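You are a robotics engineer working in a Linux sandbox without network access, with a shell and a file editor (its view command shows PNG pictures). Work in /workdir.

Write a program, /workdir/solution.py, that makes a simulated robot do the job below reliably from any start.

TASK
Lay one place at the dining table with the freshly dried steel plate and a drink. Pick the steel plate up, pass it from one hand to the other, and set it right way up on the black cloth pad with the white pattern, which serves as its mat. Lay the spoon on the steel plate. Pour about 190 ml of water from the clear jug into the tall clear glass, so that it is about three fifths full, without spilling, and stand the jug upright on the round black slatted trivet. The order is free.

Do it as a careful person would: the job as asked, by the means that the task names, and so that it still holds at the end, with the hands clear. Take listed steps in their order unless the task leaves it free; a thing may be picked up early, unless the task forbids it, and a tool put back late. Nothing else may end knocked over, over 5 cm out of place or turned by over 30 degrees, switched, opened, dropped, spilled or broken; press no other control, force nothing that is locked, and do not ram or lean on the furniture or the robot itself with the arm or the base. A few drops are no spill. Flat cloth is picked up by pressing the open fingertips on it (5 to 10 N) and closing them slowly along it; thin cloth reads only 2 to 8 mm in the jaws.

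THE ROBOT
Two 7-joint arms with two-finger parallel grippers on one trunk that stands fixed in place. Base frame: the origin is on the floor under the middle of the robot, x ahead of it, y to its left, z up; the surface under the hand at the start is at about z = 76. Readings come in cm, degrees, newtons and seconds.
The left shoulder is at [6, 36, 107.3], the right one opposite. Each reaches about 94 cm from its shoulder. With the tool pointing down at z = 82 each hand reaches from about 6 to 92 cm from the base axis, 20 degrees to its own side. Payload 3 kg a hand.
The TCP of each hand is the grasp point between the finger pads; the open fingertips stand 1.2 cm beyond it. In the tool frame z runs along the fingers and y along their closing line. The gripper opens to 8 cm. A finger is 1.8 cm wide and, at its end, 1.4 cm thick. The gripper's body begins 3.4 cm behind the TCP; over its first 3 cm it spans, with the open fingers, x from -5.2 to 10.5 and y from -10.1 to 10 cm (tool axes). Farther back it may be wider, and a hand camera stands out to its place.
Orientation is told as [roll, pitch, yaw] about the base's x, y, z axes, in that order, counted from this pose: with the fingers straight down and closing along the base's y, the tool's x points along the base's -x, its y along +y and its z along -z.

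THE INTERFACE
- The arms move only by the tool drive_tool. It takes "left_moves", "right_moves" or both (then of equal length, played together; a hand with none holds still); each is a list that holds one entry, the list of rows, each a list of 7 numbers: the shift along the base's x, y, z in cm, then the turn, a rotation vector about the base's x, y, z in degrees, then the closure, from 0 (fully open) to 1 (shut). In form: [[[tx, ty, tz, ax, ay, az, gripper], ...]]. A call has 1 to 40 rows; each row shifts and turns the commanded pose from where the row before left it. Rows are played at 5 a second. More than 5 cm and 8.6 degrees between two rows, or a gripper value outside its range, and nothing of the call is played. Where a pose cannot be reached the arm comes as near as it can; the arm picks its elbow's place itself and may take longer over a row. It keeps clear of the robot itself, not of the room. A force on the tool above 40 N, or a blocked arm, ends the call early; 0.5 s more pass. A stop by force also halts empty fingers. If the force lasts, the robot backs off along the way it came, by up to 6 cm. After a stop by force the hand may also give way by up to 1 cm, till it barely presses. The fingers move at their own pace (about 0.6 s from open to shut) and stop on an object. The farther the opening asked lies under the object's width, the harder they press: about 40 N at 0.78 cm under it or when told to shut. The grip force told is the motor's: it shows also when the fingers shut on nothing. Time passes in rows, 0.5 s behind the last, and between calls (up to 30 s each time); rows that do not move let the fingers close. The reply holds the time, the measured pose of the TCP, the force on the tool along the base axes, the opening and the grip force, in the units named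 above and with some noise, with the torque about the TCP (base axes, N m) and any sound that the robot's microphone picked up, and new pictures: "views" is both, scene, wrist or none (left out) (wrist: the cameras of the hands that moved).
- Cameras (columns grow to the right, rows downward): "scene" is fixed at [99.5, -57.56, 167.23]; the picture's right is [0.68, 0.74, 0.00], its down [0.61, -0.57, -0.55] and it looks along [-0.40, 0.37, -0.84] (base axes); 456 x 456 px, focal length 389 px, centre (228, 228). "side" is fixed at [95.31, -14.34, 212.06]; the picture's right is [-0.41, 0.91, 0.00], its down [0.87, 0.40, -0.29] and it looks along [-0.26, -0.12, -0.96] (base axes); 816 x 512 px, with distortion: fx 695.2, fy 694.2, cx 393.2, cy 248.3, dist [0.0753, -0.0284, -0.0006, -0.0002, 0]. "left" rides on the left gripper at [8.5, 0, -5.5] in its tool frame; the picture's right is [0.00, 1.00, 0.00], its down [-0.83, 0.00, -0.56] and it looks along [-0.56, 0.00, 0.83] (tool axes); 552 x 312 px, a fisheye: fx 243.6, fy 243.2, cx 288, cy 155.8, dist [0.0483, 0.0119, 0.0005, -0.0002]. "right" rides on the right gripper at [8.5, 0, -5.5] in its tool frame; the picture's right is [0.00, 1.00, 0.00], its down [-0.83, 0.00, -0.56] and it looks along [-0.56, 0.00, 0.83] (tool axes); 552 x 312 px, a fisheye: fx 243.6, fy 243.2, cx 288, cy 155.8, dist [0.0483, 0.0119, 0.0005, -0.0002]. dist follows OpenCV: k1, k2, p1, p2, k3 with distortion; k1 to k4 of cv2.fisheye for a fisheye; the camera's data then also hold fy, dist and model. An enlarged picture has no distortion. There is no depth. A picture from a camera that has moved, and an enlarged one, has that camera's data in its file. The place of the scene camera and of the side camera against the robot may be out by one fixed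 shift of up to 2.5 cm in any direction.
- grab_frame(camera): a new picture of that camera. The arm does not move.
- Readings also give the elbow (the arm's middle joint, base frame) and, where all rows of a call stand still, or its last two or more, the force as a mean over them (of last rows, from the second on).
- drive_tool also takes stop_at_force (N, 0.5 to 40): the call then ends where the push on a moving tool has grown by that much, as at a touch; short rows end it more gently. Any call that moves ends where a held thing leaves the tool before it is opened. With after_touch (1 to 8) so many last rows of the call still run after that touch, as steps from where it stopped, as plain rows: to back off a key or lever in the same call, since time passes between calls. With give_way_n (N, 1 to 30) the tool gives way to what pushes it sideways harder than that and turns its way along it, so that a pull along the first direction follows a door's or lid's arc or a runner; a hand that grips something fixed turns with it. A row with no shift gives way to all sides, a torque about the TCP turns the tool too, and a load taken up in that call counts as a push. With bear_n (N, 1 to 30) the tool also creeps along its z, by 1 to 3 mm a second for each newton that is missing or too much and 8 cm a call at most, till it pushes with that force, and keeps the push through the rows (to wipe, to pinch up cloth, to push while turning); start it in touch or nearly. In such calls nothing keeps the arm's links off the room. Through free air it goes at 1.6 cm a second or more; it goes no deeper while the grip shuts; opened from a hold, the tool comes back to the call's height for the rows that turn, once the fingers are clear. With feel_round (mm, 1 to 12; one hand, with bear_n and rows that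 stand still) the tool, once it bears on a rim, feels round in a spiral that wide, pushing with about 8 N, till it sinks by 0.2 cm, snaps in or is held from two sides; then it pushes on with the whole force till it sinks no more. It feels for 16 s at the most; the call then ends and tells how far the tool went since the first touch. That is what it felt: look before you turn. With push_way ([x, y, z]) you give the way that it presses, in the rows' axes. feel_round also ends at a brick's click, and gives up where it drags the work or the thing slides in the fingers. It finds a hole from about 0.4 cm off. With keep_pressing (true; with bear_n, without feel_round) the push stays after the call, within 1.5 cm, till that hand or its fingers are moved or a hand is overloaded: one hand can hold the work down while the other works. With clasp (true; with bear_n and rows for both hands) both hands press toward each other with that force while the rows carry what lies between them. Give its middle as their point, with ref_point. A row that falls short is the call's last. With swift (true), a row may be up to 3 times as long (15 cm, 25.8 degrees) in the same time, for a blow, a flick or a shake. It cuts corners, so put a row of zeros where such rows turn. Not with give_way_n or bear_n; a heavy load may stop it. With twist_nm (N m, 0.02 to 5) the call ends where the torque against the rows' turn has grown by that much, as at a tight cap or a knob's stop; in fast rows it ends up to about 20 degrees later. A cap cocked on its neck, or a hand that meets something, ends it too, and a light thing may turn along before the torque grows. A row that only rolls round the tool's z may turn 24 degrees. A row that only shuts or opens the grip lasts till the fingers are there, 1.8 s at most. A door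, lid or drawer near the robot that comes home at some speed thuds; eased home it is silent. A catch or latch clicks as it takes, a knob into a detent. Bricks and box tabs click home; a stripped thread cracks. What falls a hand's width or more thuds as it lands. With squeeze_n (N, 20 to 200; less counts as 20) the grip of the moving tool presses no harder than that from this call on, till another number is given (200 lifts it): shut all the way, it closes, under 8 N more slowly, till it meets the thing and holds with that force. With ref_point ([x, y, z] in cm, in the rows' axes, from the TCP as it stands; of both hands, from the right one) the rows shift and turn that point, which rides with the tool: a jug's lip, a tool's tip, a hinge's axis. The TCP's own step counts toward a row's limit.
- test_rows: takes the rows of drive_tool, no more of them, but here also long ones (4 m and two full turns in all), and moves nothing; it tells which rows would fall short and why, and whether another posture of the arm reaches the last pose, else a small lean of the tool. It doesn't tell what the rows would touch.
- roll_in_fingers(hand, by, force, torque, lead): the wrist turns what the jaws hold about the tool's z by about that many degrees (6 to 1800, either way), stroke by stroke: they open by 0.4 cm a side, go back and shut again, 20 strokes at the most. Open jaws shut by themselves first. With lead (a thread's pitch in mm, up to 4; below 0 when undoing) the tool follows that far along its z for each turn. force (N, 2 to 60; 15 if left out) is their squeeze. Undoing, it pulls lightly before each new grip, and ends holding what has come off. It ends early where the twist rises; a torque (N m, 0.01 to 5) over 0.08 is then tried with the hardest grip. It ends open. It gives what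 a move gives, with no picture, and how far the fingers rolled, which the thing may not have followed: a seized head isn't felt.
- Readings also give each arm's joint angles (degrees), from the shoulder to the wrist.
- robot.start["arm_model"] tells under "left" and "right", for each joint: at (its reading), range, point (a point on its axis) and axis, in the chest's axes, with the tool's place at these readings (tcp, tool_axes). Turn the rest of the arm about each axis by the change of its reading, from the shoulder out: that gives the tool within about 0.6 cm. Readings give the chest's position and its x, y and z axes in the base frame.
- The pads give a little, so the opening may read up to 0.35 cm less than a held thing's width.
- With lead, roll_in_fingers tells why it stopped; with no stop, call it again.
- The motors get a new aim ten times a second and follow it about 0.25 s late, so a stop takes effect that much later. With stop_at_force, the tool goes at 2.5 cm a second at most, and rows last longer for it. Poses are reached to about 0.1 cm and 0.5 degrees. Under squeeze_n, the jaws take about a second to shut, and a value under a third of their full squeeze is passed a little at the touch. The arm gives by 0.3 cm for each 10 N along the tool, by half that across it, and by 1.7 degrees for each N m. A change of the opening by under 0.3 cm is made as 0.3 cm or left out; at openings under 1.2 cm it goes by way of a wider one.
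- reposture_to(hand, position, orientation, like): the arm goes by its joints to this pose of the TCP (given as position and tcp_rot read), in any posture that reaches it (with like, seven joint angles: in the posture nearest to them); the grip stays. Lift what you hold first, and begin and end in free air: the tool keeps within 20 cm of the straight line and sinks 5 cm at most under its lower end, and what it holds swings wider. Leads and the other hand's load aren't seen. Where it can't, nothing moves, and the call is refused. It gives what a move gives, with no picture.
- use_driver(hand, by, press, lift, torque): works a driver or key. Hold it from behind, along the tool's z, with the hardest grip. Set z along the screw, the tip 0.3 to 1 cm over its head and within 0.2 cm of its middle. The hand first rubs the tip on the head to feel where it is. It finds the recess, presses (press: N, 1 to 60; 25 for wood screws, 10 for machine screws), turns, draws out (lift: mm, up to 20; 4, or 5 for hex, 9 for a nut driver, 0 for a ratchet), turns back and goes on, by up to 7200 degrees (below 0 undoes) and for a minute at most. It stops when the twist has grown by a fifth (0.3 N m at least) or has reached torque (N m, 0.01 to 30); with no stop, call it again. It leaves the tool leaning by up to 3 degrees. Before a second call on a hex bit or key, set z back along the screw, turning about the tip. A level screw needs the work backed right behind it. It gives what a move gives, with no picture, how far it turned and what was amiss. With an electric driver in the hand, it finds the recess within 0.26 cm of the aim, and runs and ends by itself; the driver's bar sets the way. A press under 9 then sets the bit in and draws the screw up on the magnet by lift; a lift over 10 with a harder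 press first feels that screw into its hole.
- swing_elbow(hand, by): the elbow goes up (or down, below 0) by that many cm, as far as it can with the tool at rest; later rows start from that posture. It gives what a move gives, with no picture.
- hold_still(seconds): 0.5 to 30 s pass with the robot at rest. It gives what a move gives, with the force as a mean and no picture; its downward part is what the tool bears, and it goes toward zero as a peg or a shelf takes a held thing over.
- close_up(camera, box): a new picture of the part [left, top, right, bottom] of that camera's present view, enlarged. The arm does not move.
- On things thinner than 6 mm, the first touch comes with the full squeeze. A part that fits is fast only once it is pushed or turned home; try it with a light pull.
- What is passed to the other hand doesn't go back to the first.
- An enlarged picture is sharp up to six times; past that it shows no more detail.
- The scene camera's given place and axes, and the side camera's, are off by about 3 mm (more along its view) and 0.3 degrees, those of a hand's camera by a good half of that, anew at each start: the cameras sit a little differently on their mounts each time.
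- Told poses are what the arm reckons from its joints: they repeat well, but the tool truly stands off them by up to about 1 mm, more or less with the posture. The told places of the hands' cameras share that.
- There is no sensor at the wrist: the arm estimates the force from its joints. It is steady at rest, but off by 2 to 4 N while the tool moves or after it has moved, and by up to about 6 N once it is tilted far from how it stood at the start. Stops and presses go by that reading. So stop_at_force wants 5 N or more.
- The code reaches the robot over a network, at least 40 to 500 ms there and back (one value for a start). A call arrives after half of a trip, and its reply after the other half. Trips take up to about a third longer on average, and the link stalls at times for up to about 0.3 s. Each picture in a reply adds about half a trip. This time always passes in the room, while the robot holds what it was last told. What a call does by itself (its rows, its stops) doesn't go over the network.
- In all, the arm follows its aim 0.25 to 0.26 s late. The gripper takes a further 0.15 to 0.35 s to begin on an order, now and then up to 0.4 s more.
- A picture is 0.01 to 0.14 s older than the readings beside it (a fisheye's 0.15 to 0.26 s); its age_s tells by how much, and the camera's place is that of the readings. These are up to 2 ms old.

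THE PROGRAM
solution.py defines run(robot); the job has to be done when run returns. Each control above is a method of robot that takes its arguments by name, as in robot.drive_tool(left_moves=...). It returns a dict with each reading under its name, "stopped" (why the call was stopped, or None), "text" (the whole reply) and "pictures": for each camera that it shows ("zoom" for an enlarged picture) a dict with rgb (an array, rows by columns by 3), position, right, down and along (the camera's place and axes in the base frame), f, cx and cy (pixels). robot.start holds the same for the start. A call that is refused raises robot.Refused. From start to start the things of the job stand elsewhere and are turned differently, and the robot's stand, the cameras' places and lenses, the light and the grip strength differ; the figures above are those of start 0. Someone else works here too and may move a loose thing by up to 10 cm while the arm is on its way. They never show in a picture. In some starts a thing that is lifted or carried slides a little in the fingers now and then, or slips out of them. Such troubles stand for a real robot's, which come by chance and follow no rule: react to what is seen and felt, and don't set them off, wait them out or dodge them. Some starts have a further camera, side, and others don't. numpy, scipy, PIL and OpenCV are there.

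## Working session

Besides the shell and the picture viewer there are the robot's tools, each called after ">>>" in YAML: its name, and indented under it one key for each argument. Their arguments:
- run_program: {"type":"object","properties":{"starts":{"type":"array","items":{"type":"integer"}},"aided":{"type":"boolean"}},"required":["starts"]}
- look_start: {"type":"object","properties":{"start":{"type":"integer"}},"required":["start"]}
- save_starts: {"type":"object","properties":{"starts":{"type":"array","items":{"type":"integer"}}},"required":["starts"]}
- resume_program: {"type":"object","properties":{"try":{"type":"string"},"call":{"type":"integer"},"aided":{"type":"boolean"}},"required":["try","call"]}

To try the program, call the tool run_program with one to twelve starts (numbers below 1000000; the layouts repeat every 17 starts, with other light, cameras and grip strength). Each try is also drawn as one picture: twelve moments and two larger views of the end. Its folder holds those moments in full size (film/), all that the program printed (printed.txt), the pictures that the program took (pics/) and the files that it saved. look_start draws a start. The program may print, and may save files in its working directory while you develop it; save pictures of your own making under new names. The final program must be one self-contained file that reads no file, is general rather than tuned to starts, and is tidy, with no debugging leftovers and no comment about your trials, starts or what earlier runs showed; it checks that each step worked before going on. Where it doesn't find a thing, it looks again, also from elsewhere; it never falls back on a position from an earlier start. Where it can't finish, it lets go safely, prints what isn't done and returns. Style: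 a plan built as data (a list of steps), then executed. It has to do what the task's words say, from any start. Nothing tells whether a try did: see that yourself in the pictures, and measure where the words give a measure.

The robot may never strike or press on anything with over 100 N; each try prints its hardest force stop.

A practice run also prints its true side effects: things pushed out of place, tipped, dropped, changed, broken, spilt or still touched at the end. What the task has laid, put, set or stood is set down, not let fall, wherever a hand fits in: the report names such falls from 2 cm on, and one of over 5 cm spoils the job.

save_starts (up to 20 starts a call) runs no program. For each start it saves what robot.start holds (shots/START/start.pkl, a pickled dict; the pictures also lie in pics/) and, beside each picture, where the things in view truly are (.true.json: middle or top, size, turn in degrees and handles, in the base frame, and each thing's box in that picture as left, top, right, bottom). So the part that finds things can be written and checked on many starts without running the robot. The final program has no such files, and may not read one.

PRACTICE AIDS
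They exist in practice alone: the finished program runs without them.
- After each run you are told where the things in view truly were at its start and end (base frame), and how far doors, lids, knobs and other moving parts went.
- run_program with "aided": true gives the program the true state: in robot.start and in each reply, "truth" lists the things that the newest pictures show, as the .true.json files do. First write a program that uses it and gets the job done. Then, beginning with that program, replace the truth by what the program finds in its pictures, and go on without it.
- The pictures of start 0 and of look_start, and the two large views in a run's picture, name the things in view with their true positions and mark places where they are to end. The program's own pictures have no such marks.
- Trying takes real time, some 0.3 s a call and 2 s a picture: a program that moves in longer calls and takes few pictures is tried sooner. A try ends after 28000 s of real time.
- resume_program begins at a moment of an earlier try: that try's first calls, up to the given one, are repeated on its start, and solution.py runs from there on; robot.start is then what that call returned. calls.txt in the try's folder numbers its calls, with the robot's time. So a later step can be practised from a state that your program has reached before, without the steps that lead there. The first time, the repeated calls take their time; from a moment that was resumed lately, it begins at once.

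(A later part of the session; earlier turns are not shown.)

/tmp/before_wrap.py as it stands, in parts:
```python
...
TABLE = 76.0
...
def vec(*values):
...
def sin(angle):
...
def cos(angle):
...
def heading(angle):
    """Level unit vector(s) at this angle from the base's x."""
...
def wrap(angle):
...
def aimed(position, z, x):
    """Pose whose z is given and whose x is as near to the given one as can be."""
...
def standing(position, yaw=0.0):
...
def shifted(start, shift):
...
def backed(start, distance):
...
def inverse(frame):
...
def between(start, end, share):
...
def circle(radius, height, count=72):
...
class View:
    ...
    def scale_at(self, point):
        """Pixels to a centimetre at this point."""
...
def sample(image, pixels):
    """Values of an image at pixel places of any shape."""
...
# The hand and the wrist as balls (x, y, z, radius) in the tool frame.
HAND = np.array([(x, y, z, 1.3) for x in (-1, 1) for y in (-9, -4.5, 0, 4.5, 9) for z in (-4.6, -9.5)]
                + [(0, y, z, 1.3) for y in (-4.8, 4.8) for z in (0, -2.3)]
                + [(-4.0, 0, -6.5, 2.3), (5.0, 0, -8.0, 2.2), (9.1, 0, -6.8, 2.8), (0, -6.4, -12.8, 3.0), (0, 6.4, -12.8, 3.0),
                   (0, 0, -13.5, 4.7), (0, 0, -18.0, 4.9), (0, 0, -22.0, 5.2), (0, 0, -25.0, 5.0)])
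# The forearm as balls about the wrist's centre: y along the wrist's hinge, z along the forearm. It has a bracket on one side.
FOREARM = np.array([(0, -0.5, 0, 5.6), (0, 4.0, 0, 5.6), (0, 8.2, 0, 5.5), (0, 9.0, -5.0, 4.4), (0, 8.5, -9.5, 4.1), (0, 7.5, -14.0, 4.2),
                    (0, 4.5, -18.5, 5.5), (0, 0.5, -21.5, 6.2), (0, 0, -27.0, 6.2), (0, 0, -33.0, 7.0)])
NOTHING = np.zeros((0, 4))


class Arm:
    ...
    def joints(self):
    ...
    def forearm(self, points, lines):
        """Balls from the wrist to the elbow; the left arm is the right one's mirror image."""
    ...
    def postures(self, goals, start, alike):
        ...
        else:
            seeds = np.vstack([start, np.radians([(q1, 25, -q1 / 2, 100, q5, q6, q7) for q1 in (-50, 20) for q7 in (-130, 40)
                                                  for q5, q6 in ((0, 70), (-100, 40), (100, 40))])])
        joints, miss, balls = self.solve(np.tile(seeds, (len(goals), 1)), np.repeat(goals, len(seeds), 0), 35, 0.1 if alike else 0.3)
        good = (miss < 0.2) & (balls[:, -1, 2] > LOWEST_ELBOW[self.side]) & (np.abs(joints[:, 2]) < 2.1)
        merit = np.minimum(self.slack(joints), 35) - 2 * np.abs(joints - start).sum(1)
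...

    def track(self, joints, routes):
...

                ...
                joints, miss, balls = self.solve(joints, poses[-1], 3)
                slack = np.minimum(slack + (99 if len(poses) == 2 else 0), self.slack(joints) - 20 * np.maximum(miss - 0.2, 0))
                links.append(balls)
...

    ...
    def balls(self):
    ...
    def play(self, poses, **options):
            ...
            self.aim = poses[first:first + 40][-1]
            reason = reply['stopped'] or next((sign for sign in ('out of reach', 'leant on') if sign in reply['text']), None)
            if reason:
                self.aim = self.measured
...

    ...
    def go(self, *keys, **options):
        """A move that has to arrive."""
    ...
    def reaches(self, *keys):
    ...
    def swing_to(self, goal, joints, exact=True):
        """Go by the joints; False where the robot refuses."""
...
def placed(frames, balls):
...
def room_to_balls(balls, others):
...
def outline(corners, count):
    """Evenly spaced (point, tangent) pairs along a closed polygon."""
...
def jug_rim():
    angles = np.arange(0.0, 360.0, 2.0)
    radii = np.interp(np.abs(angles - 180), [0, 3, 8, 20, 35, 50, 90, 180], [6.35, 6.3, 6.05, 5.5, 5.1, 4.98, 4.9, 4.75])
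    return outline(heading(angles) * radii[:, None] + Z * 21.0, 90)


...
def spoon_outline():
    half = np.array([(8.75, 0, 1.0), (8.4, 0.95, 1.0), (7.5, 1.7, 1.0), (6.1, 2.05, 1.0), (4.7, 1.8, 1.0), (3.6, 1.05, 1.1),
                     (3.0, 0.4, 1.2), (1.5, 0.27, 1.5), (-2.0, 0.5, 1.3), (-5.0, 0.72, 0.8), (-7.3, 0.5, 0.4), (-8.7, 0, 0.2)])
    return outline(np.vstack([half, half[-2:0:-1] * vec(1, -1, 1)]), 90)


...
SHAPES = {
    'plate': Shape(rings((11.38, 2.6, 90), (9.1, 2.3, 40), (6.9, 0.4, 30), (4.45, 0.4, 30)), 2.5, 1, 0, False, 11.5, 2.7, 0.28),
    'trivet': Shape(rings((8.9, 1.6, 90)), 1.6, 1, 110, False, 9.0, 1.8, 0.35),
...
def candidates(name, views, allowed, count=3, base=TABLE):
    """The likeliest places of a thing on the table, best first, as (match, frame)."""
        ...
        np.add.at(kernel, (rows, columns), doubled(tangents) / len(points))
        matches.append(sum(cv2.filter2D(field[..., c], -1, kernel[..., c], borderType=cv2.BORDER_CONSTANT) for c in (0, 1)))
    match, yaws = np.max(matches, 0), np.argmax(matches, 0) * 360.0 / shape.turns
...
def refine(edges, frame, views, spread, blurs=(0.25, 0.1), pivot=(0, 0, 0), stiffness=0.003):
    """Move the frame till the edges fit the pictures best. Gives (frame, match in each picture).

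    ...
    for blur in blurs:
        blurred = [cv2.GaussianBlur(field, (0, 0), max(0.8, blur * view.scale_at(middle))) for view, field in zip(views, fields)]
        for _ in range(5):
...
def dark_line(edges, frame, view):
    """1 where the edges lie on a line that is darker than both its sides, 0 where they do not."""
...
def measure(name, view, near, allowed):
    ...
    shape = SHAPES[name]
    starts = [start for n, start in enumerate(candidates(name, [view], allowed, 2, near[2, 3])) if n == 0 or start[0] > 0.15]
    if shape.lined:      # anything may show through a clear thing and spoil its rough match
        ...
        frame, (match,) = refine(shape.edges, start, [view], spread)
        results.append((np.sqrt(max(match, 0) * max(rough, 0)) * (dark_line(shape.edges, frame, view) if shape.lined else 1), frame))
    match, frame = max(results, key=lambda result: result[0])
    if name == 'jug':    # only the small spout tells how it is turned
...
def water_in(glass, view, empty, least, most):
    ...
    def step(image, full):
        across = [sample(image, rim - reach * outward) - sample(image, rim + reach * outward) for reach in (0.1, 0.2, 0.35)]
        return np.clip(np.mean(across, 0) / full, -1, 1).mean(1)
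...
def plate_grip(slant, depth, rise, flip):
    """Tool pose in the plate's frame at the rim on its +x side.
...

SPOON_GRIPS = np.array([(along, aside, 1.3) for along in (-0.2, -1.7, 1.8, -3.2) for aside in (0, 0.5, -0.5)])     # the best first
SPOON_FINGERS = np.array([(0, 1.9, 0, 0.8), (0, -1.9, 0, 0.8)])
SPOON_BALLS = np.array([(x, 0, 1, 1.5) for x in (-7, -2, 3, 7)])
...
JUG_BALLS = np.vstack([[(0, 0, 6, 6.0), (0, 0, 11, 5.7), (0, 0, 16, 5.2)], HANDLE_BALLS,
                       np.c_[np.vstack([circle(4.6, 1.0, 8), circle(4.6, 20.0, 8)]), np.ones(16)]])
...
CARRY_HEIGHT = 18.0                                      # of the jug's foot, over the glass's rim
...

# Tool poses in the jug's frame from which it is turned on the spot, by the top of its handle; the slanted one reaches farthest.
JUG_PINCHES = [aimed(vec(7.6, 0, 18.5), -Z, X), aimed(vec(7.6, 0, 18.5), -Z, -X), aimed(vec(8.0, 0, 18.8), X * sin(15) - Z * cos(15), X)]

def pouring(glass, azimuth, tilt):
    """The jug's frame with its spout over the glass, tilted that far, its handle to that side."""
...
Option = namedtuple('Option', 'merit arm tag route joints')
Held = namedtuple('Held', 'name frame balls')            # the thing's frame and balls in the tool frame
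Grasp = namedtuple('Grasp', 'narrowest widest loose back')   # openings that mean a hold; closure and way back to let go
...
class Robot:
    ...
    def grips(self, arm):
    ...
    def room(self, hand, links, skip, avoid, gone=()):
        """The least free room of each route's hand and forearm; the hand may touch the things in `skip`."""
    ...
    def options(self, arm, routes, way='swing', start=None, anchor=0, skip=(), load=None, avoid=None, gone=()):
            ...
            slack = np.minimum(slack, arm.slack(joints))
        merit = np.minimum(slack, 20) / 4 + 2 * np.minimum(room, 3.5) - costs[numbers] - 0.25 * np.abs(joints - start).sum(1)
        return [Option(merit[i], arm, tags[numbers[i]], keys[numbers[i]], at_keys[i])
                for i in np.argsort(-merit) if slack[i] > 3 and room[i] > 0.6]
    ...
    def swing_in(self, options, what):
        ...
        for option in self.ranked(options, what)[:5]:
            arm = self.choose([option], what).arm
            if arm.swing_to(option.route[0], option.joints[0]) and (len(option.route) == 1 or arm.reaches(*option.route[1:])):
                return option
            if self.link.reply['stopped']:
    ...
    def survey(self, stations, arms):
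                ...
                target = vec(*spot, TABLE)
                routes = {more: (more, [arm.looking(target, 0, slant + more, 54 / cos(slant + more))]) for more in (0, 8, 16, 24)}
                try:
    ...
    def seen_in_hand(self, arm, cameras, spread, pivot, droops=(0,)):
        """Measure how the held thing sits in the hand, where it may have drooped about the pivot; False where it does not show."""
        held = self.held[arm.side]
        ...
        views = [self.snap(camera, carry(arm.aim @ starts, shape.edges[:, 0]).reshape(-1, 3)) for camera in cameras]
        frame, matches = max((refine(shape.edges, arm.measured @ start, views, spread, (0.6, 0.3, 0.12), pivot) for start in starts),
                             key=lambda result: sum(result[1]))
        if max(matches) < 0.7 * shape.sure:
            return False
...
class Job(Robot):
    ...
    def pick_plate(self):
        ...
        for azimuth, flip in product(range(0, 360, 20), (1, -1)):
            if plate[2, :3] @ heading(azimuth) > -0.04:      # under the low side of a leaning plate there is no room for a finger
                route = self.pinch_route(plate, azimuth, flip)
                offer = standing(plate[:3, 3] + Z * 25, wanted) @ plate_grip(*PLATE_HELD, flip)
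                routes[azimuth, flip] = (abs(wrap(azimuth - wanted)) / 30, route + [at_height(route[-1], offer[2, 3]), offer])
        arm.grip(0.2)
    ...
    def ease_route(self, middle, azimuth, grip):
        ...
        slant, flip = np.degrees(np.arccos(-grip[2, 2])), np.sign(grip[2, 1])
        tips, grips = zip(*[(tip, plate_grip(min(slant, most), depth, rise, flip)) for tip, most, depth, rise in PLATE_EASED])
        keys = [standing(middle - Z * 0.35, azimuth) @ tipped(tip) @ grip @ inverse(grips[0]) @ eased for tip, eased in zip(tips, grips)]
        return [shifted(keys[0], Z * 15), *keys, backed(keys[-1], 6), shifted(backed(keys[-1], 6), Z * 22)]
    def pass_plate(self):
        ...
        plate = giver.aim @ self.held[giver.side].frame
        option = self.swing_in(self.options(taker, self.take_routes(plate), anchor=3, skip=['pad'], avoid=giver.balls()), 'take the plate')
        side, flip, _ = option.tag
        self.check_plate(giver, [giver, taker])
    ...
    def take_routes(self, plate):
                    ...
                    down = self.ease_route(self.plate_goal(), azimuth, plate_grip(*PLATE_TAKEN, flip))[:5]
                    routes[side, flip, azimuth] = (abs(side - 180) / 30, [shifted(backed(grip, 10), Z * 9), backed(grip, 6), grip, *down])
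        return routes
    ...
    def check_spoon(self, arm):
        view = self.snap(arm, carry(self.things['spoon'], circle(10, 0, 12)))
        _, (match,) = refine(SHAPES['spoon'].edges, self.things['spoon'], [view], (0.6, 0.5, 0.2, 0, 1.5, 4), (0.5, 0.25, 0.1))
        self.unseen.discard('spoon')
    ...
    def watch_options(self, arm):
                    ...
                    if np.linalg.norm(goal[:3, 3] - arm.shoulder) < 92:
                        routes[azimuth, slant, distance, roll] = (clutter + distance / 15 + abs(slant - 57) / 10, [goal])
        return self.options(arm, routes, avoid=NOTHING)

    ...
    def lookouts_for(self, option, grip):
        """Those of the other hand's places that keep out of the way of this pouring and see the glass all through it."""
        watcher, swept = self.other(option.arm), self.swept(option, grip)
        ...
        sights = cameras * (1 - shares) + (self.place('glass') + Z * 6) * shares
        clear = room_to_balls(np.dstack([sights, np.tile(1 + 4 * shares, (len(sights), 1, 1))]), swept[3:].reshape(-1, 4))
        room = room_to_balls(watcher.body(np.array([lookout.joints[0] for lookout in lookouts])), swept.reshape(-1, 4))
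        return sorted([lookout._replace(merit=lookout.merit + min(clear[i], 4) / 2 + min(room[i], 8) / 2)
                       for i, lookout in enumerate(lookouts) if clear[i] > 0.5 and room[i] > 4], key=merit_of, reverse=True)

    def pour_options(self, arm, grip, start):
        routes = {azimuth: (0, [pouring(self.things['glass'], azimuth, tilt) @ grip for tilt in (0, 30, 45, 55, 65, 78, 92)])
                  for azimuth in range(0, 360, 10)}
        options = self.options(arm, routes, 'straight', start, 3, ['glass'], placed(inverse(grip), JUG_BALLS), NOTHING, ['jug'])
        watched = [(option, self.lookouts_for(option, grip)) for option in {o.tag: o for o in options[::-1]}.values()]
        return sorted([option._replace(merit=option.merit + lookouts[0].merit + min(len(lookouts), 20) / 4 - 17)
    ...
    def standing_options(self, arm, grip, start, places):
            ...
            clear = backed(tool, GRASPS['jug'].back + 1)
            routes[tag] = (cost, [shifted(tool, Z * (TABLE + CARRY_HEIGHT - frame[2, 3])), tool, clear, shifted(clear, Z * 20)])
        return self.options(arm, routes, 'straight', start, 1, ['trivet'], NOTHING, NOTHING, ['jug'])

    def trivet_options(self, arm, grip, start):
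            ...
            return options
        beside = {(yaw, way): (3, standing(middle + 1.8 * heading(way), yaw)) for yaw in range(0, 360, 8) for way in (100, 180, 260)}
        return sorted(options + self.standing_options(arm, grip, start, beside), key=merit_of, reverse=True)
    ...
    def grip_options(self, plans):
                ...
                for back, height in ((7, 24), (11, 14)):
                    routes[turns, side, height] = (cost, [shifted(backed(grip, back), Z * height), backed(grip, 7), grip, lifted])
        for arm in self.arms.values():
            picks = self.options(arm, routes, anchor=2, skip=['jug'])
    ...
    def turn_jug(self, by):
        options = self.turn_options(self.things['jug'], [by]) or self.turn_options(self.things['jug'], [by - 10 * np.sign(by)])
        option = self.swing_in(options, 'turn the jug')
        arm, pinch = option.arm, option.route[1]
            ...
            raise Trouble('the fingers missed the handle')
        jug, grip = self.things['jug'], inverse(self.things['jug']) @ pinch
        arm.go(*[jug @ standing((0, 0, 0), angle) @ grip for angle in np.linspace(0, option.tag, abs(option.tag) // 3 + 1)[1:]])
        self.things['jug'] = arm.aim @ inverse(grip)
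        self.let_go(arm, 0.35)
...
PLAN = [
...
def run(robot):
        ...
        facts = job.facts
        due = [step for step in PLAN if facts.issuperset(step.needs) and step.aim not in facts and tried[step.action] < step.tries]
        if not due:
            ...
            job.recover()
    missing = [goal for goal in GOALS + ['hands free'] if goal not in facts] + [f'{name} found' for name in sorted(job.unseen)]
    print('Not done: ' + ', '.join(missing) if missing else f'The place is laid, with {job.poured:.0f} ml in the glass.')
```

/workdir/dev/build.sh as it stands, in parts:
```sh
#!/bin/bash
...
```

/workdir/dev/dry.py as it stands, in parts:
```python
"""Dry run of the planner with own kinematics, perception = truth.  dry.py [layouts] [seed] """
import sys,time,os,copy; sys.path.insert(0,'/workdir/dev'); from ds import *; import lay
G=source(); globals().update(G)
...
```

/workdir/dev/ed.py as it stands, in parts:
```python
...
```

```bash
cd /workdir; cat > /tmp/e4.py <<'EOF'
import sys; sys.path.insert(0,'/workdir/dev')
from ed import *
def br(f, head, indent, *more):
    """break the line after `head` (unique, followed by a space)"""
    sub(f, head+' ', head+'\n'+' '*indent)
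between(b,'HAND = np.array(','NOTHING =','''HAND = np.array([(x, y, z, 1.3) for x in (-1, 1) for y in (-9, -4.5, 0, 4.5, 9) for z in (-4.6, -9.5)]
                + [(0, y, z, 1.3) for y in (-4.8, 4.8) for z in (0, -2.3)]
                + [(-4.0, 0, -6.5, 2.3), (5.0, 0, -8.0, 2.2), (9.1, 0, -6.8, 2.8), (0, -6.4, -12.8, 3.0),
                   (0, 6.4, -12.8, 3.0), (0, 0, -13.5, 4.7), (0, 0, -18.0, 4.9), (0, 0, -22.0, 5.2), (0, 0, -25.0, 5.0)])
# The forearm, with the bracket on its side, as balls about the wrist's centre: y along the hinge, z along the forearm.
FOREARM = np.array([(0, -0.5, 0, 5.6), (0, 4.0, 0, 5.6), (0, 8.2, 0, 5.5), (0, 9.0, -5.0, 4.4), (0, 8.5, -9.5, 4.1),
                    (0, 7.5, -14.0, 4.2), (0, 4.5, -18.5, 5.5), (0, 0.5, -21.5, 6.2), (0, 0, -27.0, 6.2),
                    (0, 0, -33.0, 7.0)])
'''.replace("(0, 0, -22.0, 5.2), (0, 0, -25.0","(0, 0, -22.0, 5.2),\n                   (0, 0, -25.0"))
sub(b,'''q6, q7) for q1 in (-50, 20) for q7 in (-130, 40)
''','''q6, q7)
                                                  for q1 in (-50, 20) for q7 in (-130, 40)
''')
br(b,"np.repeat(goals, len(seeds), 0), 35,",41)
sub(b,"np.repeat(goals, len(seeds), 0), 35,\n"+' '*41,"np.repeat(goals, len(seeds), 0),\n"+' '*41+"35, ")
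br(b,"np.minimum(slack + (99 if len(poses) == 2 else 0),",35)
sub(b,'''            reason = reply['stopped'] or next((sign for sign in ('out of reach', 'leant on') if sign in reply['text']), None)
''','''            signs = [sign for sign in ('out of reach', 'leant on') if sign in reply['text']]
            reason = reply['stopped'] or ', '.join(signs)
''')
br(c,"[0, 3, 8, 20, 35, 50, 90, 180],",22)
between(c,"    half = np.array([(8.75","    return outline(np.vstack([half",'''    half = np.array([(8.75, 0, 1.0), (8.4, 0.95, 1.0), (7.5, 1.7, 1.0), (6.1, 2.05, 1.0), (4.7, 1.8, 1.0),
                     (3.6, 1.05, 1.1), (3.0, 0.4, 1.2), (1.5, 0.27, 1.5), (-2.0, 0.5, 1.3), (-5.0, 0.72, 0.8),
                     (-7.3, 0.5, 0.4), (-8.7, 0, 0.2)])
''')
br(c,"(4.45, 0.4, 30)),",19)
br(c,"borderType=cv2.BORDER_CONSTANT) for c in (0, 1)))"[:31],27)
br(c,"max(0.8, blur * view.scale_at(middle)))",19)
br(c,"enumerate(candidates(name, [view], allowed, 2, near[2, 3]))",14)
sub(c,'''        results.append((np.sqrt(max(match, 0) * max(rough, 0)) * (dark_line(shape.edges, frame, view) if shape.lined else 1), frame))
''','''        lined = dark_line(shape.edges, frame, view) if shape.lined else 1
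        results.append((np.sqrt(max(match, 0) * max(rough, 0)) * lined, frame))
''')
br(c,"sample(image, rim + reach * outward)",18)
sub(d,'''SPOON_GRIPS = np.array([(along, aside, 1.3) for along in (-0.2, -1.7, 1.8, -3.2) for aside in (0, 0.5, -0.5)])     # the best first
''','''# Where the spoon's handle can be taken, the best place first.
SPOON_GRIPS = np.array([(along, aside, 1.3) for along in (-0.2, -1.7, 1.8, -3.2) for aside in (0, 0.5, -0.5)])
''')
sub(d,"# Tool poses in the jug's frame from which it is turned on the spot, by the top of its handle; the slanted one reaches farthest.","# Tool poses in the jug's frame to turn it on the spot by the top of its handle; the slanted one reaches farthest.")
br(d,"aimed(vec(7.6, 0, 18.5), -Z, -X),",15)
between(d,"Held = namedtuple","FLAT =",'''# A held thing, with its frame and its balls in the tool frame.
Held = namedtuple('Held', 'name frame balls')
# The openings that mean a hold; the closure and the way back to let go.
Grasp = namedtuple('Grasp', 'narrowest widest loose back')
GRASPS = {'plate': Grasp(0.08, 1.2, 0.4, 6), 'spoon': Grasp(0.15, 1.6, 0.65, 3), 'jug': Grasp(5.3, 7.5, 0.75, 4)}
# What a thing is to end on, how high, and how near to its middle.
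Support = namedtuple('Support', 'name height within')
SUPPORTS = {'plate': Support('pad', 1.85, 4.0), 'spoon': Support('plate', 3.0, 6.0), 'jug': Support('trivet', 1.8, 3.0)}
''')
sub(d,'''        merit = np.minimum(slack, 20) / 4 + 2 * np.minimum(room, 3.5) - costs[numbers] - 0.25 * np.abs(joints - start).sum(1)
''','''        travel = np.abs(joints - start).sum(1)
        merit = np.minimum(slack, 20) / 4 + 2 * np.minimum(room, 3.5) - costs[numbers] - 0.25 * travel
''')
sub(d,'''            arm = self.choose([option], what).arm
            if arm.swing_to(option.route[0], option.joints[0]) and (len(option.route) == 1 or arm.reaches(*option.route[1:])):
''','''            arm, (first, *others) = self.choose([option], what).arm, option.route
            if arm.swing_to(first, option.joints[0]) and (not others or arm.reaches(*others)):
''')
br(d,"54 / cos(slant + more))])",26)
sub(d,"Measure how the held thing sits in the hand, where it may have drooped about the pivot; False where it does not show.","Measure how the held thing sits, which may have drooped about the pivot; False where it does not show.")
sub(d,'''        frame, matches = max((refine(shape.edges, arm.measured @ start, views, spread, (0.6, 0.3, 0.12), pivot) for start in starts),
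                             key=lambda result: sum(result[1]))
''','''        fits = [refine(shape.edges, arm.measured @ start, views, spread, (0.6, 0.3, 0.12), pivot) for start in starts]
        frame, matches = max(fits, key=lambda fit: sum(fit[1]))
''')
sub(e,'''            if plate[2, :3] @ heading(azimuth) > -0.04:      # under the low side of a leaning plate there is no room for a finger
''','''            if plate[2, :3] @ heading(azimuth) > -0.04:      # no finger fits under the low side of a leaning plate
''')
br(e,"(abs(wrap(azimuth - wanted)) / 30,",41)
br(e,"plate_grip(min(slant, most), depth, rise, flip))",28)
br(e,"@ grip @ inverse(grips[0]) @ eased",16)
sub(e,'''        option = self.swing_in(self.options(taker, self.take_routes(plate), anchor=3, skip=['pad'], avoid=giver.balls()), 'take the plate')
''','''        options = self.options(taker, self.take_routes(plate), anchor=3, skip=['pad'], avoid=giver.balls())
        option = self.swing_in(options, 'take the plate')
''')
br(e,"(abs(side - 180) / 30,",51)
br(e,"self.things['spoon'], [view],",29)
sub(e,'''                        routes[azimuth, slant, distance, roll] = (clutter + distance / 15 + abs(slant - 57) / 10, [goal])
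''','''                        cost = clutter + distance / 15 + abs(slant - 57) / 10
                        routes[azimuth, slant, distance, roll] = (cost, [goal])
''')
sub(e,"Those of the other hand's places that keep out of the way of this pouring and see the glass all through it.","Those of the other hand's places that keep out of this pouring's way and see the glass all through it.")
sub(e,'''        clear = room_to_balls(np.dstack([sights, np.tile(1 + 4 * shares, (len(sights), 1, 1))]), swept[3:].reshape(-1, 4))
''','''        cones = np.dstack([sights, np.tile(1 + 4 * shares, (len(sights), 1, 1))])
        clear = room_to_balls(cones, swept[3:].reshape(-1, 4))
''')
br(e,"if clear[i] > 0.5 and room[i] > 4],",22)
sub(e,'''        routes = {azimuth: (0, [pouring(self.things['glass'], azimuth, tilt) @ grip for tilt in (0, 30, 45, 55, 65, 78, 92)])
                  for azimuth in range(0, 360, 10)}
        options = self.options(arm, routes, 'straight', start, 3, ['glass'], placed(inverse(grip), JUG_BALLS), NOTHING, ['jug'])
''','''        glass, load = self.things['glass'], placed(inverse(grip), JUG_BALLS)
        routes = {azimuth: (0, [pouring(glass, azimuth, tilt) @ grip for tilt in (0, 30, 45, 55, 65, 78, 92)])
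                  for azimuth in range(0, 360, 10)}
        options = self.options(arm, routes, 'straight', start, 3, ['glass'], load, NOTHING, ['jug'])
''')
sub(e,'''            routes[tag] = (cost, [shifted(tool, Z * (TABLE + CARRY_HEIGHT - frame[2, 3])), tool, clear, shifted(clear, Z * 20)])
''','''            over = shifted(tool, Z * (TABLE + CARRY_HEIGHT - frame[2, 3]))
            routes[tag] = (cost, [over, tool, clear, shifted(clear, Z * 20)])
''')
br(e,"standing(middle + 1.8 * heading(way), yaw))",18)
sub(e,'''                    routes[turns, side, height] = (cost, [shifted(backed(grip, back), Z * height), backed(grip, 7), grip, lifted])
''','''                    over = shifted(backed(grip, back), Z * height)
                    routes[turns, side, height] = (cost, [over, backed(grip, 7), grip, lifted])
''')
sub(e,'''        options = self.turn_options(self.things['jug'], [by]) or self.turn_options(self.things['jug'], [by - 10 * np.sign(by)])
''','''        jug = self.things['jug']
        options = self.turn_options(jug, [by]) or self.turn_options(jug, [by - 10 * np.sign(by)])
''')
sub(e,'''        jug, grip = self.things['jug'], inverse(self.things['jug']) @ pinch
        arm.go(*[jug @ standing((0, 0, 0), angle) @ grip for angle in np.linspace(0, option.tag, abs(option.tag) // 3 + 1)[1:]])
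''','''        grip, angles = inverse(jug) @ pinch, np.linspace(0, option.tag, abs(option.tag) // 3 + 1)[1:]
        arm.go(*[jug @ standing((0, 0, 0), angle) @ grip for angle in angles])
''')
br(e,"due = [step for step in PLAN",15)
between(e,"    missing = [goal",None,'''    missing = [goal for goal in GOALS + ['hands free'] if goal not in facts]
    missing += [f'{name} found' for name in sorted(job.unseen)]
    if missing:
        print('Not done: ' + ', '.join(missing))
    else:
        print(f'The place is laid, with {job.poured:.0f} ml in the glass.')
''')
EOF
python3 /tmp/e4.py && dev/build.sh && awk 'length>120{print NR": "$0}' solution.py; python - <<'EOF'
import ast,difflib
a=ast.unparse(ast.parse(open('/tmp/before_wrap.py').read())).split('\n'); b=ast.unparse(ast.parse(open('/workdir/solution.py').read())).split('\n')
for l in difflib.unified_diff(a,b,n=0,lineterm=''):
    if not l.startswith('@@'): print(l[:200])
EOF
```

```text
1695 solution.py
--- 
+++ 
-            reason = reply['stopped'] or next((sign for sign in ('out of reach', 'leant on') if sign in reply['text']), None)
+            signs = [sign for sign in ('out of reach', 'leant on') if sign in reply['text']]
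+            reason = reply['stopped'] or ', '.join(signs)
-        results.append((np.sqrt(max(match, 0) * max(rough, 0)) * (dark_line(shape.edges, frame, view) if shape.lined else 1), frame))
+        lined = dark_line(shape.edges, frame, view) if shape.lined else 1
+        results.append((np.sqrt(max(match, 0) * max(rough, 0)) * lined, frame))
-        merit = np.minimum(slack, 20) / 4 + 2 * np.minimum(room, 3.5) - costs[numbers] - 0.25 * np.abs(joints - start).sum(1)
+        travel = np.abs(joints - start).sum(1)
+        merit = np.minimum(slack, 20) / 4 + 2 * np.minimum(room, 3.5) - costs[numbers] - 0.25 * travel
-            arm = self.choose([option], what).arm
-            if arm.swing_to(option.route[0], option.joints[0]) and (len(option.route) == 1 or arm.reaches(*option.route[1:])):
+            arm, (first, *others) = (self.choose([option], what).arm, option.route)
+            if arm.swing_to(first, option.joints[0]) and (not others or arm.reaches(*others)):
-        """Measure how the held thing sits in the hand, where it may have drooped about the pivot; False where it does not show."""
+        """Measure how the held thing sits, which may have drooped about the pivot; False where it does not show."""
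-        frame, matches = max((refine(shape.edges, arm.measured @ start, views, spread, (0.6, 0.3, 0.12), pivot) for start in starts), key=lambda result: sum(result[1]))
+        fits = [refine(shape.edges, arm.measured @ start, views, spread, (0.6, 0.3, 0.12), pivot) for start in starts]
+        frame, matches = max(fits, key=lambda fit: sum(fit[1]))
-        option = self.swing_in(self.options(taker, self.take_routes(plate), anchor=3, skip=['pad'], avoid=giver.balls()), 'take the plate')
+        options = self.options(taker, self.take_routes(plate), anchor=3, skip=['pad'], avoid=giver.balls())
+        option = self.swing_in(options, 'take the plate')
-                        routes[azimuth, slant, distance, roll] = (clutter + distance / 15 + abs(slant - 57) / 10, [goal])
+                        cost = clutter + distance / 15 + abs(slant - 57) / 10
+                        routes[azimuth, slant, distance, roll] = (cost, [goal])
-        """Those of the other hand's places that keep out of the way of this pouring and see the glass all through it."""
+        """Those of the other hand's places that keep out of this pouring's way and see the glass all through it."""
-        clear = room_to_balls(np.dstack([sights, np.tile(1 + 4 * shares, (len(sights), 1, 1))]), swept[3:].reshape(-1, 4))
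+        cones = np.dstack([sights, np.tile(1 + 4 * shares, (len(sights), 1, 1))])
+        clear = room_to_balls(cones, swept[3:].reshape(-1, 4))
-        routes = {azimuth: (0, [pouring(self.things['glass'], azimuth, tilt) @ grip for tilt in (0, 30, 45, 55, 65, 78, 92)]) for azimuth in range(0, 360, 10)}
-        options = self.options(arm, routes, 'straight', start, 3, ['glass'], placed(inverse(grip), JUG_BALLS), NOTHING, ['jug'])
+        glass, load = (self.things['glass'], placed(inverse(grip), JUG_BALLS))
+        routes = {azimuth: (0, [pouring(glass, azimuth, tilt) @ grip for tilt in (0, 30, 45, 55, 65, 78, 92)]) for azimuth in range(0, 360, 10)}
+        options = self.options(arm, routes, 'straight', start, 3, ['glass'], load, NOTHING, ['jug'])
-            routes[tag] = (cost, [shifted(tool, Z * (TABLE + CARRY_HEIGHT - frame[2, 3])), tool, clear, shifted(clear, Z * 20)])
+            over = shifted(tool, Z * (TABLE + CARRY_HEIGHT - frame[2, 3]))
+            routes[tag] = (cost, [over, tool, clear, shifted(clear, Z * 20)])
-                    routes[turns, side, height] = (cost, [shifted(backed(grip, back), Z * height), backed(grip, 7), grip, lifted])
+                    over = shifted(backed(grip, back), Z * height)
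+                    routes[turns, side, height] = (cost, [over, backed(grip, 7), grip, lifted])
-        options = self.turn_options(self.things['jug'], [by]) or self.turn_options(self.things['jug'], [by - 10 * np.sign(by)])
+        jug = self.things['jug']
+        options = self.turn_options(jug, [by]) or self.turn_options(jug, [by - 10 * np.sign(by)])
-        jug, grip = (self.things['jug'], inverse(self.things['jug']) @ pinch)
-        arm.go(*[jug @ standing((0, 0, 0), angle) @ grip for angle in np.linspace(0, option.tag, abs(option.tag) // 3 + 1)[1:]])
+        grip, angles = (inverse(jug) @ pinch, np.linspace(0, option.tag, abs(option.tag) // 3 + 1)[1:])
+        arm.go(*[jug @ standing((0, 0, 0), angle) @ grip for angle in angles])
-    missing = [goal for goal in GOALS + ['hands free'] if goal not in facts] + [f'{name} found' for name in sorted(job.unseen)]
-    print('Not done: ' + ', '.join(missing) if missing else f'The place is laid, with {job.poured:.0f} ml in the glass.')
+    missing = [goal for goal in GOALS + ['hands free'] if goal not in facts]
+    missing += [f'{name} found' for name in sorted(job.unseen)]
+    if missing:
+        print('Not done: ' + ', '.join(missing))
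+    else:
+        print(f'The place is laid, with {job.poured:.0f} ml in the glass.')
```

```bash
cd /workdir; cp solution.py final_v1.py; rm -rf src_bak4; cp -r src src_bak4; grep -nE "open\(|pickle|truth|start [0-9]|trial" solution.py
```

```text
(no output)
```

>>> run_program:
  starts: [200,201,202,203,204,205,206,207,208,209,210,211]

```text
start 200: the program ran to its end; ended at 576 s after 323 calls; force stops 0; side effects: none; picture: runs/039_start200/film.png
truly, at the start (base frame, cm): steel plate middle [51.0, -38.0, 77.4], turned -90.0 degrees; pot holder middle [48.5, -12.9, 76.9]; spoon middle [70.0, 3.0, 76.8], turned -90.0 degrees; water jug middle [78.0, -47.4, 86.5], turned -90.0 degrees; tall glass middle [67.7, -32.4, 82.3], turned 93.0 degrees; trivet middle [90.8, -14.3, 76.9], turned -18.0 degrees
truly, at the end (base frame, cm): steel plate middle [48.7, -12.5, 79.2], turned -123.0 degrees; pot holder middle [48.5, -12.9, 76.9]; spoon middle [46.1, -12.2, 79.8], turned 0.0 degrees; water jug middle [88.5, -14.3, 88.3], turned -179.0 degrees; tall glass middle [67.7, -32.4, 82.3], turned 93.0 degrees; trivet middle [90.8, -14.3, 76.9], turned -18.0 degrees
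The place is laid, with 185 ml in the glass.

start 201: the program ran to its end; ended at 601 s after 320 calls; force stops 0; side effects: none; picture: runs/039_start201/film.png
truly, at the start (base frame, cm): steel plate middle [46.0, -43.0, 77.4], turned -90.0 degrees; pot holder middle [43.5, -17.9, 76.9]; spoon middle [65.0, -2.0, 76.8], turned -90.0 degrees; water jug middle [73.0, -52.4, 86.5], turned -90.0 degrees; tall glass middle [79.1, -35.7, 82.3], turned -74.0 degrees; trivet middle [90.1, -17.1, 76.9], turned -107.0 degrees; lid middle [79.9, -2.6, 77.1], turned -44.0 degrees; toothpick tube middle [81.3, -1.1, 77.1], turned -44.0 degrees
truly, at the end (base frame, cm): steel plate middle [43.6, -17.5, 79.2], turned -124.0 degrees; pot holder middle [43.5, -17.9, 76.9]; spoon middle [41.6, -17.0, 79.8], turned 0.0 degrees; water jug middle [88.2, -15.2, 88.3], turned 141.0 degrees; tall glass middle [79.1, -35.7, 82.3], turned -74.0 degrees; trivet middle [90.1, -17.1, 76.9], turned -107.0 degrees
The place is laid, with 188 ml in the glass.

start 202: the program ran to its end; ended at 683 s after 342 calls; force stops 0; side effects: none; picture: runs/039_start202/film.png
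truly, at the start (base frame, cm): steel plate middle [46.0, -48.0, 77.4], turned -90.0 degrees; pot holder middle [43.5, -22.9, 76.9]; spoon middle [65.0, -7.0, 76.8], turned -90.0 degrees; water jug middle [73.0, -57.4, 86.5], turned -90.0 degrees; tall glass middle [58.3, -29.0, 82.3], turned 153.0 degrees; trivet middle [74.0, -21.0, 76.9], turned -90.0 degrees
truly, at the end (base frame, cm): steel plate middle [43.3, -22.6, 79.2], turned -101.0 degrees; pot holder middle [43.5, -22.8, 76.9]; spoon middle [40.9, -23.1, 79.8], turned 14.0 degrees; water jug middle [72.0, -22.3, 88.3], turned -149.0 degrees; tall glass middle [58.3, -29.0, 82.3], turned 154.0 degrees; trivet middle [74.0, -21.0, 76.9], turned -90.0 degrees
pick_plate: the right hand was stopped: stopped in row 19 (right hand): the force on the tool changed by as much as was asked; the commanded pose now lies on the row's line, as far along as the tool got
The place is laid, with 189 ml in the glass.

start 203: the program ran to its end; ended at 488 s after 319 calls; force stops 0; side effects: none; picture: runs/039_start203/film.png
truly, at the start (base frame, cm): steel plate middle [54.4, -41.0, 77.4], turned 8.0 degrees; pot holder middle [48.5, -12.9, 76.9]; spoon middle [70.0, 3.0, 76.8], turned -90.0 degrees; water jug middle [78.0, -47.4, 86.5], turned -90.0 degrees; tall glass middle [93.8, -20.7, 82.3], turned -113.0 degrees; trivet middle [79.0, -11.0, 76.9], turned -90.0 degrees
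truly, at the end (base frame, cm): steel plate middle [48.4, -13.0, 79.2], turned -30.0 degrees; pot holder middle [48.6, -12.8, 76.9]; spoon middle [46.8, -13.1, 79.8], turned 0.0 degrees; water jug middle [77.5, -12.6, 88.3], turned -145.0 degrees; tall glass middle [93.8, -20.7, 82.3], turned -113.0 degrees; trivet middle [79.0, -11.0, 76.9], turned -90.0 degrees
The place is laid, with 184 ml in the glass.

start 204: the program ran to its end; ended at 517 s after 317 calls; force stops 0; side effects: none; picture: runs/039_start204/film.png
truly, at the start (base frame, cm): steel plate middle [53.5, -45.0, 77.4], turned -175.0 degrees; pot holder middle [48.5, -17.9, 76.9]; spoon middle [70.0, -2.0, 76.8], turned -90.0 degrees; water jug middle [78.0, -52.4, 86.5], turned -90.0 degrees; tall glass middle [80.4, -32.2, 82.3], turned -107.0 degrees; trivet middle [88.6, -17.2, 76.9], turned -178.0 degrees
truly, at the end (base frame, cm): steel plate middle [48.5, -18.1, 79.2], turned -154.0 degrees; pot holder middle [48.5, -17.9, 76.9]; spoon middle [47.1, -18.0, 79.8], turned 1.0 degrees; water jug middle [87.2, -18.9, 88.3], turned -134.0 degrees; tall glass middle [80.4, -32.2, 82.3], turned -107.0 degrees; trivet middle [88.6, -17.2, 76.9], turned -178.0 degrees
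The place is laid, with 188 ml in the glass.

start 205: the program ran to its end; ended at 519 s after 326 calls; force stops 1, the hardest at 40 N; side effects: none; picture: runs/039_start205/film.png
truly, at the start (base frame, cm): steel plate middle [51.0, -33.0, 77.4], turned -90.0 degrees; pot holder middle [48.5, -7.9, 76.9]; spoon middle [70.0, 8.0, 76.8], turned -90.0 degrees; water jug middle [78.0, -42.4, 86.5], turned -90.0 degrees; tall glass middle [67.9, -23.4, 82.3], turned 15.0 degrees; trivet middle [92.0, -8.2, 76.9], turned 151.0 degrees
truly, at the end (base frame, cm): steel plate middle [48.7, -7.6, 79.2], turned -123.0 degrees; pot holder middle [48.5, -7.9, 76.9]; spoon middle [46.4, -7.5, 79.8], turned 1.0 degrees; water jug middle [90.6, -9.6, 88.3], turned -134.0 degrees; tall glass middle [67.9, -23.4, 82.3], turned 15.0 degrees; trivet middle [92.0, -8.2, 76.9], turned 151.0 degrees
The place is laid, with 190 ml in the glass.

start 206: the program ran to its end; ended at 739 s after 366 calls; force stops 0; side effects: none; picture: runs/039_start206/film.png
truly, at the start (base frame, cm): steel plate middle [51.0, -38.0, 77.4], turned -90.0 degrees; pot holder middle [48.5, -12.9, 76.9]; spoon middle [70.0, 3.0, 76.8], turned -90.0 degrees; water jug middle [74.8, -34.4, 86.5], turned 55.0 degrees; tall glass middle [94.3, -14.4, 82.3], turned 74.0 degrees; trivet middle [79.0, -11.0, 76.9], turned -90.0 degrees
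truly, at the end (base frame, cm): steel plate middle [49.3, -12.9, 79.2], turned -142.0 degrees; pot holder middle [48.5, -12.9, 76.9]; spoon middle [46.6, -13.2, 79.8], turned 0.0 degrees; water jug middle [77.4, -12.5, 88.3], turned -144.0 degrees; tall glass middle [94.3, -14.4, 82.3], turned 74.0 degrees; trivet middle [79.0, -11.0, 76.9], turned -90.0 degrees
pick_plate: the fingers missed the wall of the plate
pass_plate: there is no free way to take the plate
pick_spoon: the right hand was stopped: stopped in row 3 (right hand): the held thing left the tool; the commanded pose is now the measured one
The place is laid, with 184 ml in the glass.

start 207: the program ran to its end; ended at 513 s after 320 calls; force stops 0; side effects: none; picture: runs/039_start207/film.png
truly, at the start (base frame, cm): steel plate middle [44.3, -41.0, 77.4], turned 177.0 degrees; pot holder middle [38.5, -12.9, 76.9]; spoon middle [60.0, 3.0, 76.8], turned -90.0 degrees; water jug middle [68.0, -47.4, 86.5], turned -90.0 degrees; tall glass middle [53.4, -16.8, 82.3], turned -66.0 degrees; trivet middle [69.0, -11.0, 76.9], turned -90.0 degrees
truly, at the end (base frame, cm): steel plate middle [38.2, -12.8, 79.2], turned 145.0 degrees; pot holder middle [38.5, -12.9, 76.9]; spoon middle [36.1, -14.2, 79.8], turned 30.0 degrees; water jug middle [67.0, -12.3, 88.3], turned -150.0 degrees; tall glass middle [53.4, -16.8, 82.3], turned -66.0 degrees; trivet middle [69.0, -11.0, 76.9], turned -90.0 degrees
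The place is laid, with 184 ml in the glass.

start 208: the program ran to its end; ended at 491 s after 308 calls; force stops 0; side effects: none; picture: runs/039_start208/film.png
truly, at the start (base frame, cm): steel plate middle [41.0, -33.0, 77.4], turned -90.0 degrees; pot holder middle [38.5, -7.9, 76.9]; spoon middle [60.0, 8.0, 76.8], turned -90.0 degrees; water jug middle [67.9, -31.3, 86.5], turned 127.0 degrees; tall glass middle [52.4, -9.3, 82.3], turned -95.0 degrees; trivet middle [75.2, -8.4, 76.9], turned -170.0 degrees
truly, at the end (base frame, cm): steel plate middle [36.6, -7.6, 79.1], turned -169.0 degrees; pot holder middle [38.5, -7.9, 76.9]; spoon middle [34.9, -8.1, 79.7], turned 30.0 degrees; water jug middle [73.0, -8.4, 88.3], turned -173.0 degrees; tall glass middle [52.4, -9.3, 82.3], turned -95.0 degrees; trivet middle [75.2, -8.4, 76.9], turned -170.0 degrees
The place is laid, with 182 ml in the glass.

start 209: the program ran to its end; ended at 508 s after 326 calls; force stops 0; side effects: none; picture: runs/039_start209/film.png
truly, at the start (base frame, cm): steel plate middle [50.1, -45.4, 77.4], turned -172.0 degrees; pot holder middle [43.5, -17.9, 76.9]; spoon middle [65.0, -2.0, 76.8], turned -90.0 degrees; water jug middle [73.0, -52.4, 86.5], turned -90.0 degrees; tall glass middle [72.4, -19.8, 82.3], turned 105.0 degrees; trivet middle [91.0, -19.3, 76.9], turned 67.0 degrees
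truly, at the end (base frame, cm): steel plate middle [44.1, -17.6, 79.2], turned 150.0 degrees; pot holder middle [43.5, -17.9, 76.9]; spoon middle [41.6, -17.1, 79.8], turned 0.0 degrees; water jug middle [88.5, -19.3, 88.3], turned 180.0 degrees; tall glass middle [72.4, -19.8, 82.3], turned 105.0 degrees; trivet middle [91.0, -19.3, 76.9], turned 67.0 degrees
The place is laid, with 192 ml in the glass.

start 210: the program ran to its end; ended at 523 s after 299 calls; force stops 0; side effects: none; picture: runs/039_start210/film.png
truly, at the start (base frame, cm): steel plate middle [41.0, -48.0, 77.4], turned -90.0 degrees; pot holder middle [38.5, -22.9, 76.9]; spoon middle [60.0, -7.0, 76.8], turned -90.0 degrees; water jug middle [66.6, -42.9, 86.5], turned -170.0 degrees; tall glass middle [66.6, -29.4, 82.3], turned 137.0 degrees; trivet middle [89.7, -25.5, 76.9], turned 165.0 degrees
truly, at the end (base frame, cm): steel plate middle [39.1, -22.6, 79.2], turned -79.0 degrees; pot holder middle [38.5, -22.8, 76.9]; spoon middle [37.2, -23.2, 79.8], turned 30.0 degrees; water jug middle [87.6, -25.9, 88.3], turned 180.0 degrees; tall glass middle [66.6, -29.4, 82.3], turned 137.0 degrees; trivet middle [89.7, -25.5, 76.9], turned 165.0 degrees
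The place is laid, with 185 ml in the glass.

start 211: the program ran to its end; ended at 512 s after 323 calls; force stops 0; side effects: none; picture: runs/039_start211/film.png
truly, at the start (base frame, cm): steel plate middle [48.2, -43.8, 77.4], turned 87.0 degrees; pot holder middle [43.5, -17.9, 76.9]; spoon middle [65.0, -2.0, 76.8], turned -90.0 degrees; water jug middle [73.0, -52.4, 86.5], turned -90.0 degrees; tall glass middle [89.6, -24.5, 82.3], turned 56.0 degrees; trivet middle [74.0, -16.0, 76.9], turned -90.0 degrees
truly, at the end (base frame, cm): steel plate middle [44.2, -17.7, 79.2], turned 56.0 degrees; pot holder middle [43.5, -18.0, 76.9]; spoon middle [42.4, -17.4, 79.8], turned 0.0 degrees; water jug middle [72.3, -17.2, 88.3], turned -144.0 degrees; tall glass middle [89.6, -24.5, 82.3], turned 56.0 degrees; trivet middle [74.0, -16.0, 76.9], turned -90.0 degrees
The place is laid, with 195 ml in the glass.
```

```bash
cd /workdir; cmp solution.py final_v1.py && echo same; ls runs/039_start200/pics | tail -30; ls runs/039_start200/film; cat runs/039_start200/pics/$(ls runs/039_start200/pics | grep json | tail -8 | head -1) | head -c 700
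```

```text
same
271_zoom.json
271_zoom.png
276_zoom.json
276_zoom.png
280_zoom.json
280_zoom.png
284_zoom.json
284_zoom.png
288_zoom.json
288_zoom.png
293_zoom.json
293_zoom.png
297_zoom.json
297_zoom.png
301_zoom.json
301_zoom.png
305_zoom.json
305_zoom.png
309_zoom.json
309_zoom.png
316_zoom.json
316_zoom.png
332_zoom.json
332_zoom.png
363_zoom.json
363_zoom.png
367_zoom.json
367_zoom.png
369_zoom.json
369_zoom.png
00_0s.png
01_22s.png
02_56s.png
03_79s.png
04_108s.png
05_138s.png
06_184s.png
07_229s.png
08_289s.png
09_367s.png
10_479s.png
11_576s.png
{"position": [62.14, -1.49, 103.06], "right": [0.4161, 0.5126, -0.7511], "down": [0.8561, 0.0576, 0.5135], "along": [0.3065, -0.8567, -0.4149], "f": 1158.4, "cx": 220.9, "cy": 521.9, "age_s": 0.183}
```

View /workdir/runs/039_start205/film.png

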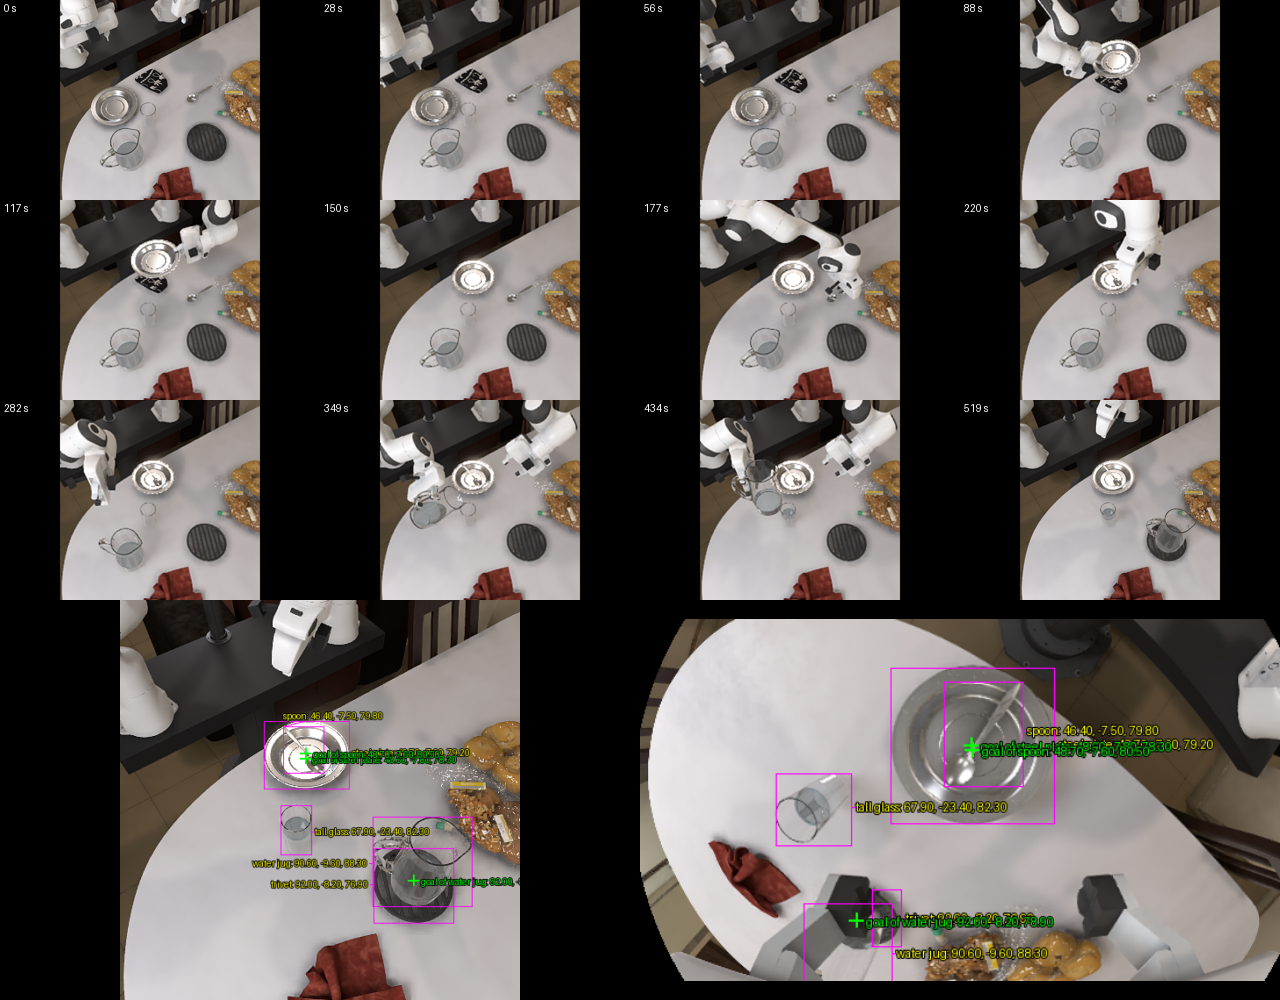

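```bash
cd /workdir; cat > dev/fill.py <<'EOF'
import sys,glob,json,numpy as np,cv2; sys.path.insert(0,'/workdir/dev')
from collections import Counter
import lay
def one(d):
    n=int(d.split('start')[-1]); g=np.array(lay.truth(n%17)['tall glass']['centre'][:2]+[76.0])
    js=[(f,json.load(open(f))) for f in sorted(glob.glob(d+'/pics/*_zoom.json'))]
    key=lambda j:tuple(np.round(j['position']))+(round(j['f']/20),)
    k=Counter(key(j) for _,j in js).most_common(1)[0][0]; f,j=[x for x in js if key(x[1])==k][-1]
    im=cv2.imread(f.replace('.json','.png')); R=np.c_[j['right'],j['down'],j['along']]
    def P(p): l=(p-np.array(j['position']))@R; return l[...,:2]/l[...,2:]*j['f']+[j['cx'],j['cy']]
    a,b=P(g),P(g+[0,0,12.5]); v=b-a; ang=np.degrees(np.arctan2(v[0],-v[1])); s=250/np.linalg.norm(v)
    M=cv2.getRotationMatrix2D(tuple((a+b)/2),ang,s); M[:,2]+=np.array([130,205])-(a+b)/2
    im=cv2.warpAffine(im,M,(260,410),flags=cv2.INTER_AREA); Q=lambda p:P(p)@M[:,:2].T+M[:,2]
    t=np.radians(np.arange(0,360,15)); C=np.c_[np.cos(t),np.sin(t),0*t]
    for h,r,col in ((12.5,3.29,(255,0,0)),(0.6+0.6*11.9,3.0,(0,0,255))):
        for p in Q(g+C*r+[0,0,h]): cv2.circle(im,tuple(np.round(p).astype(int)),1,col,-1)
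    cv2.putText(im,str(n),(4,18),0,.6,(0,160,0),2); return im
ims=[one(d) for d in sorted(glob.glob('/workdir/runs/%s_*'%sys.argv[1]))]
ims+=[ims[0]*0]*(-len(ims)%6)
cv2.imwrite('/tmp/v/fill_%s.png'%sys.argv[1],np.vstack([np.hstack(ims[i:i+6]) for i in range(0,len(ims),6)]))
EOF
mkdir -p /tmp/v; python dev/fill.py 039
```

```text
(no output)
```

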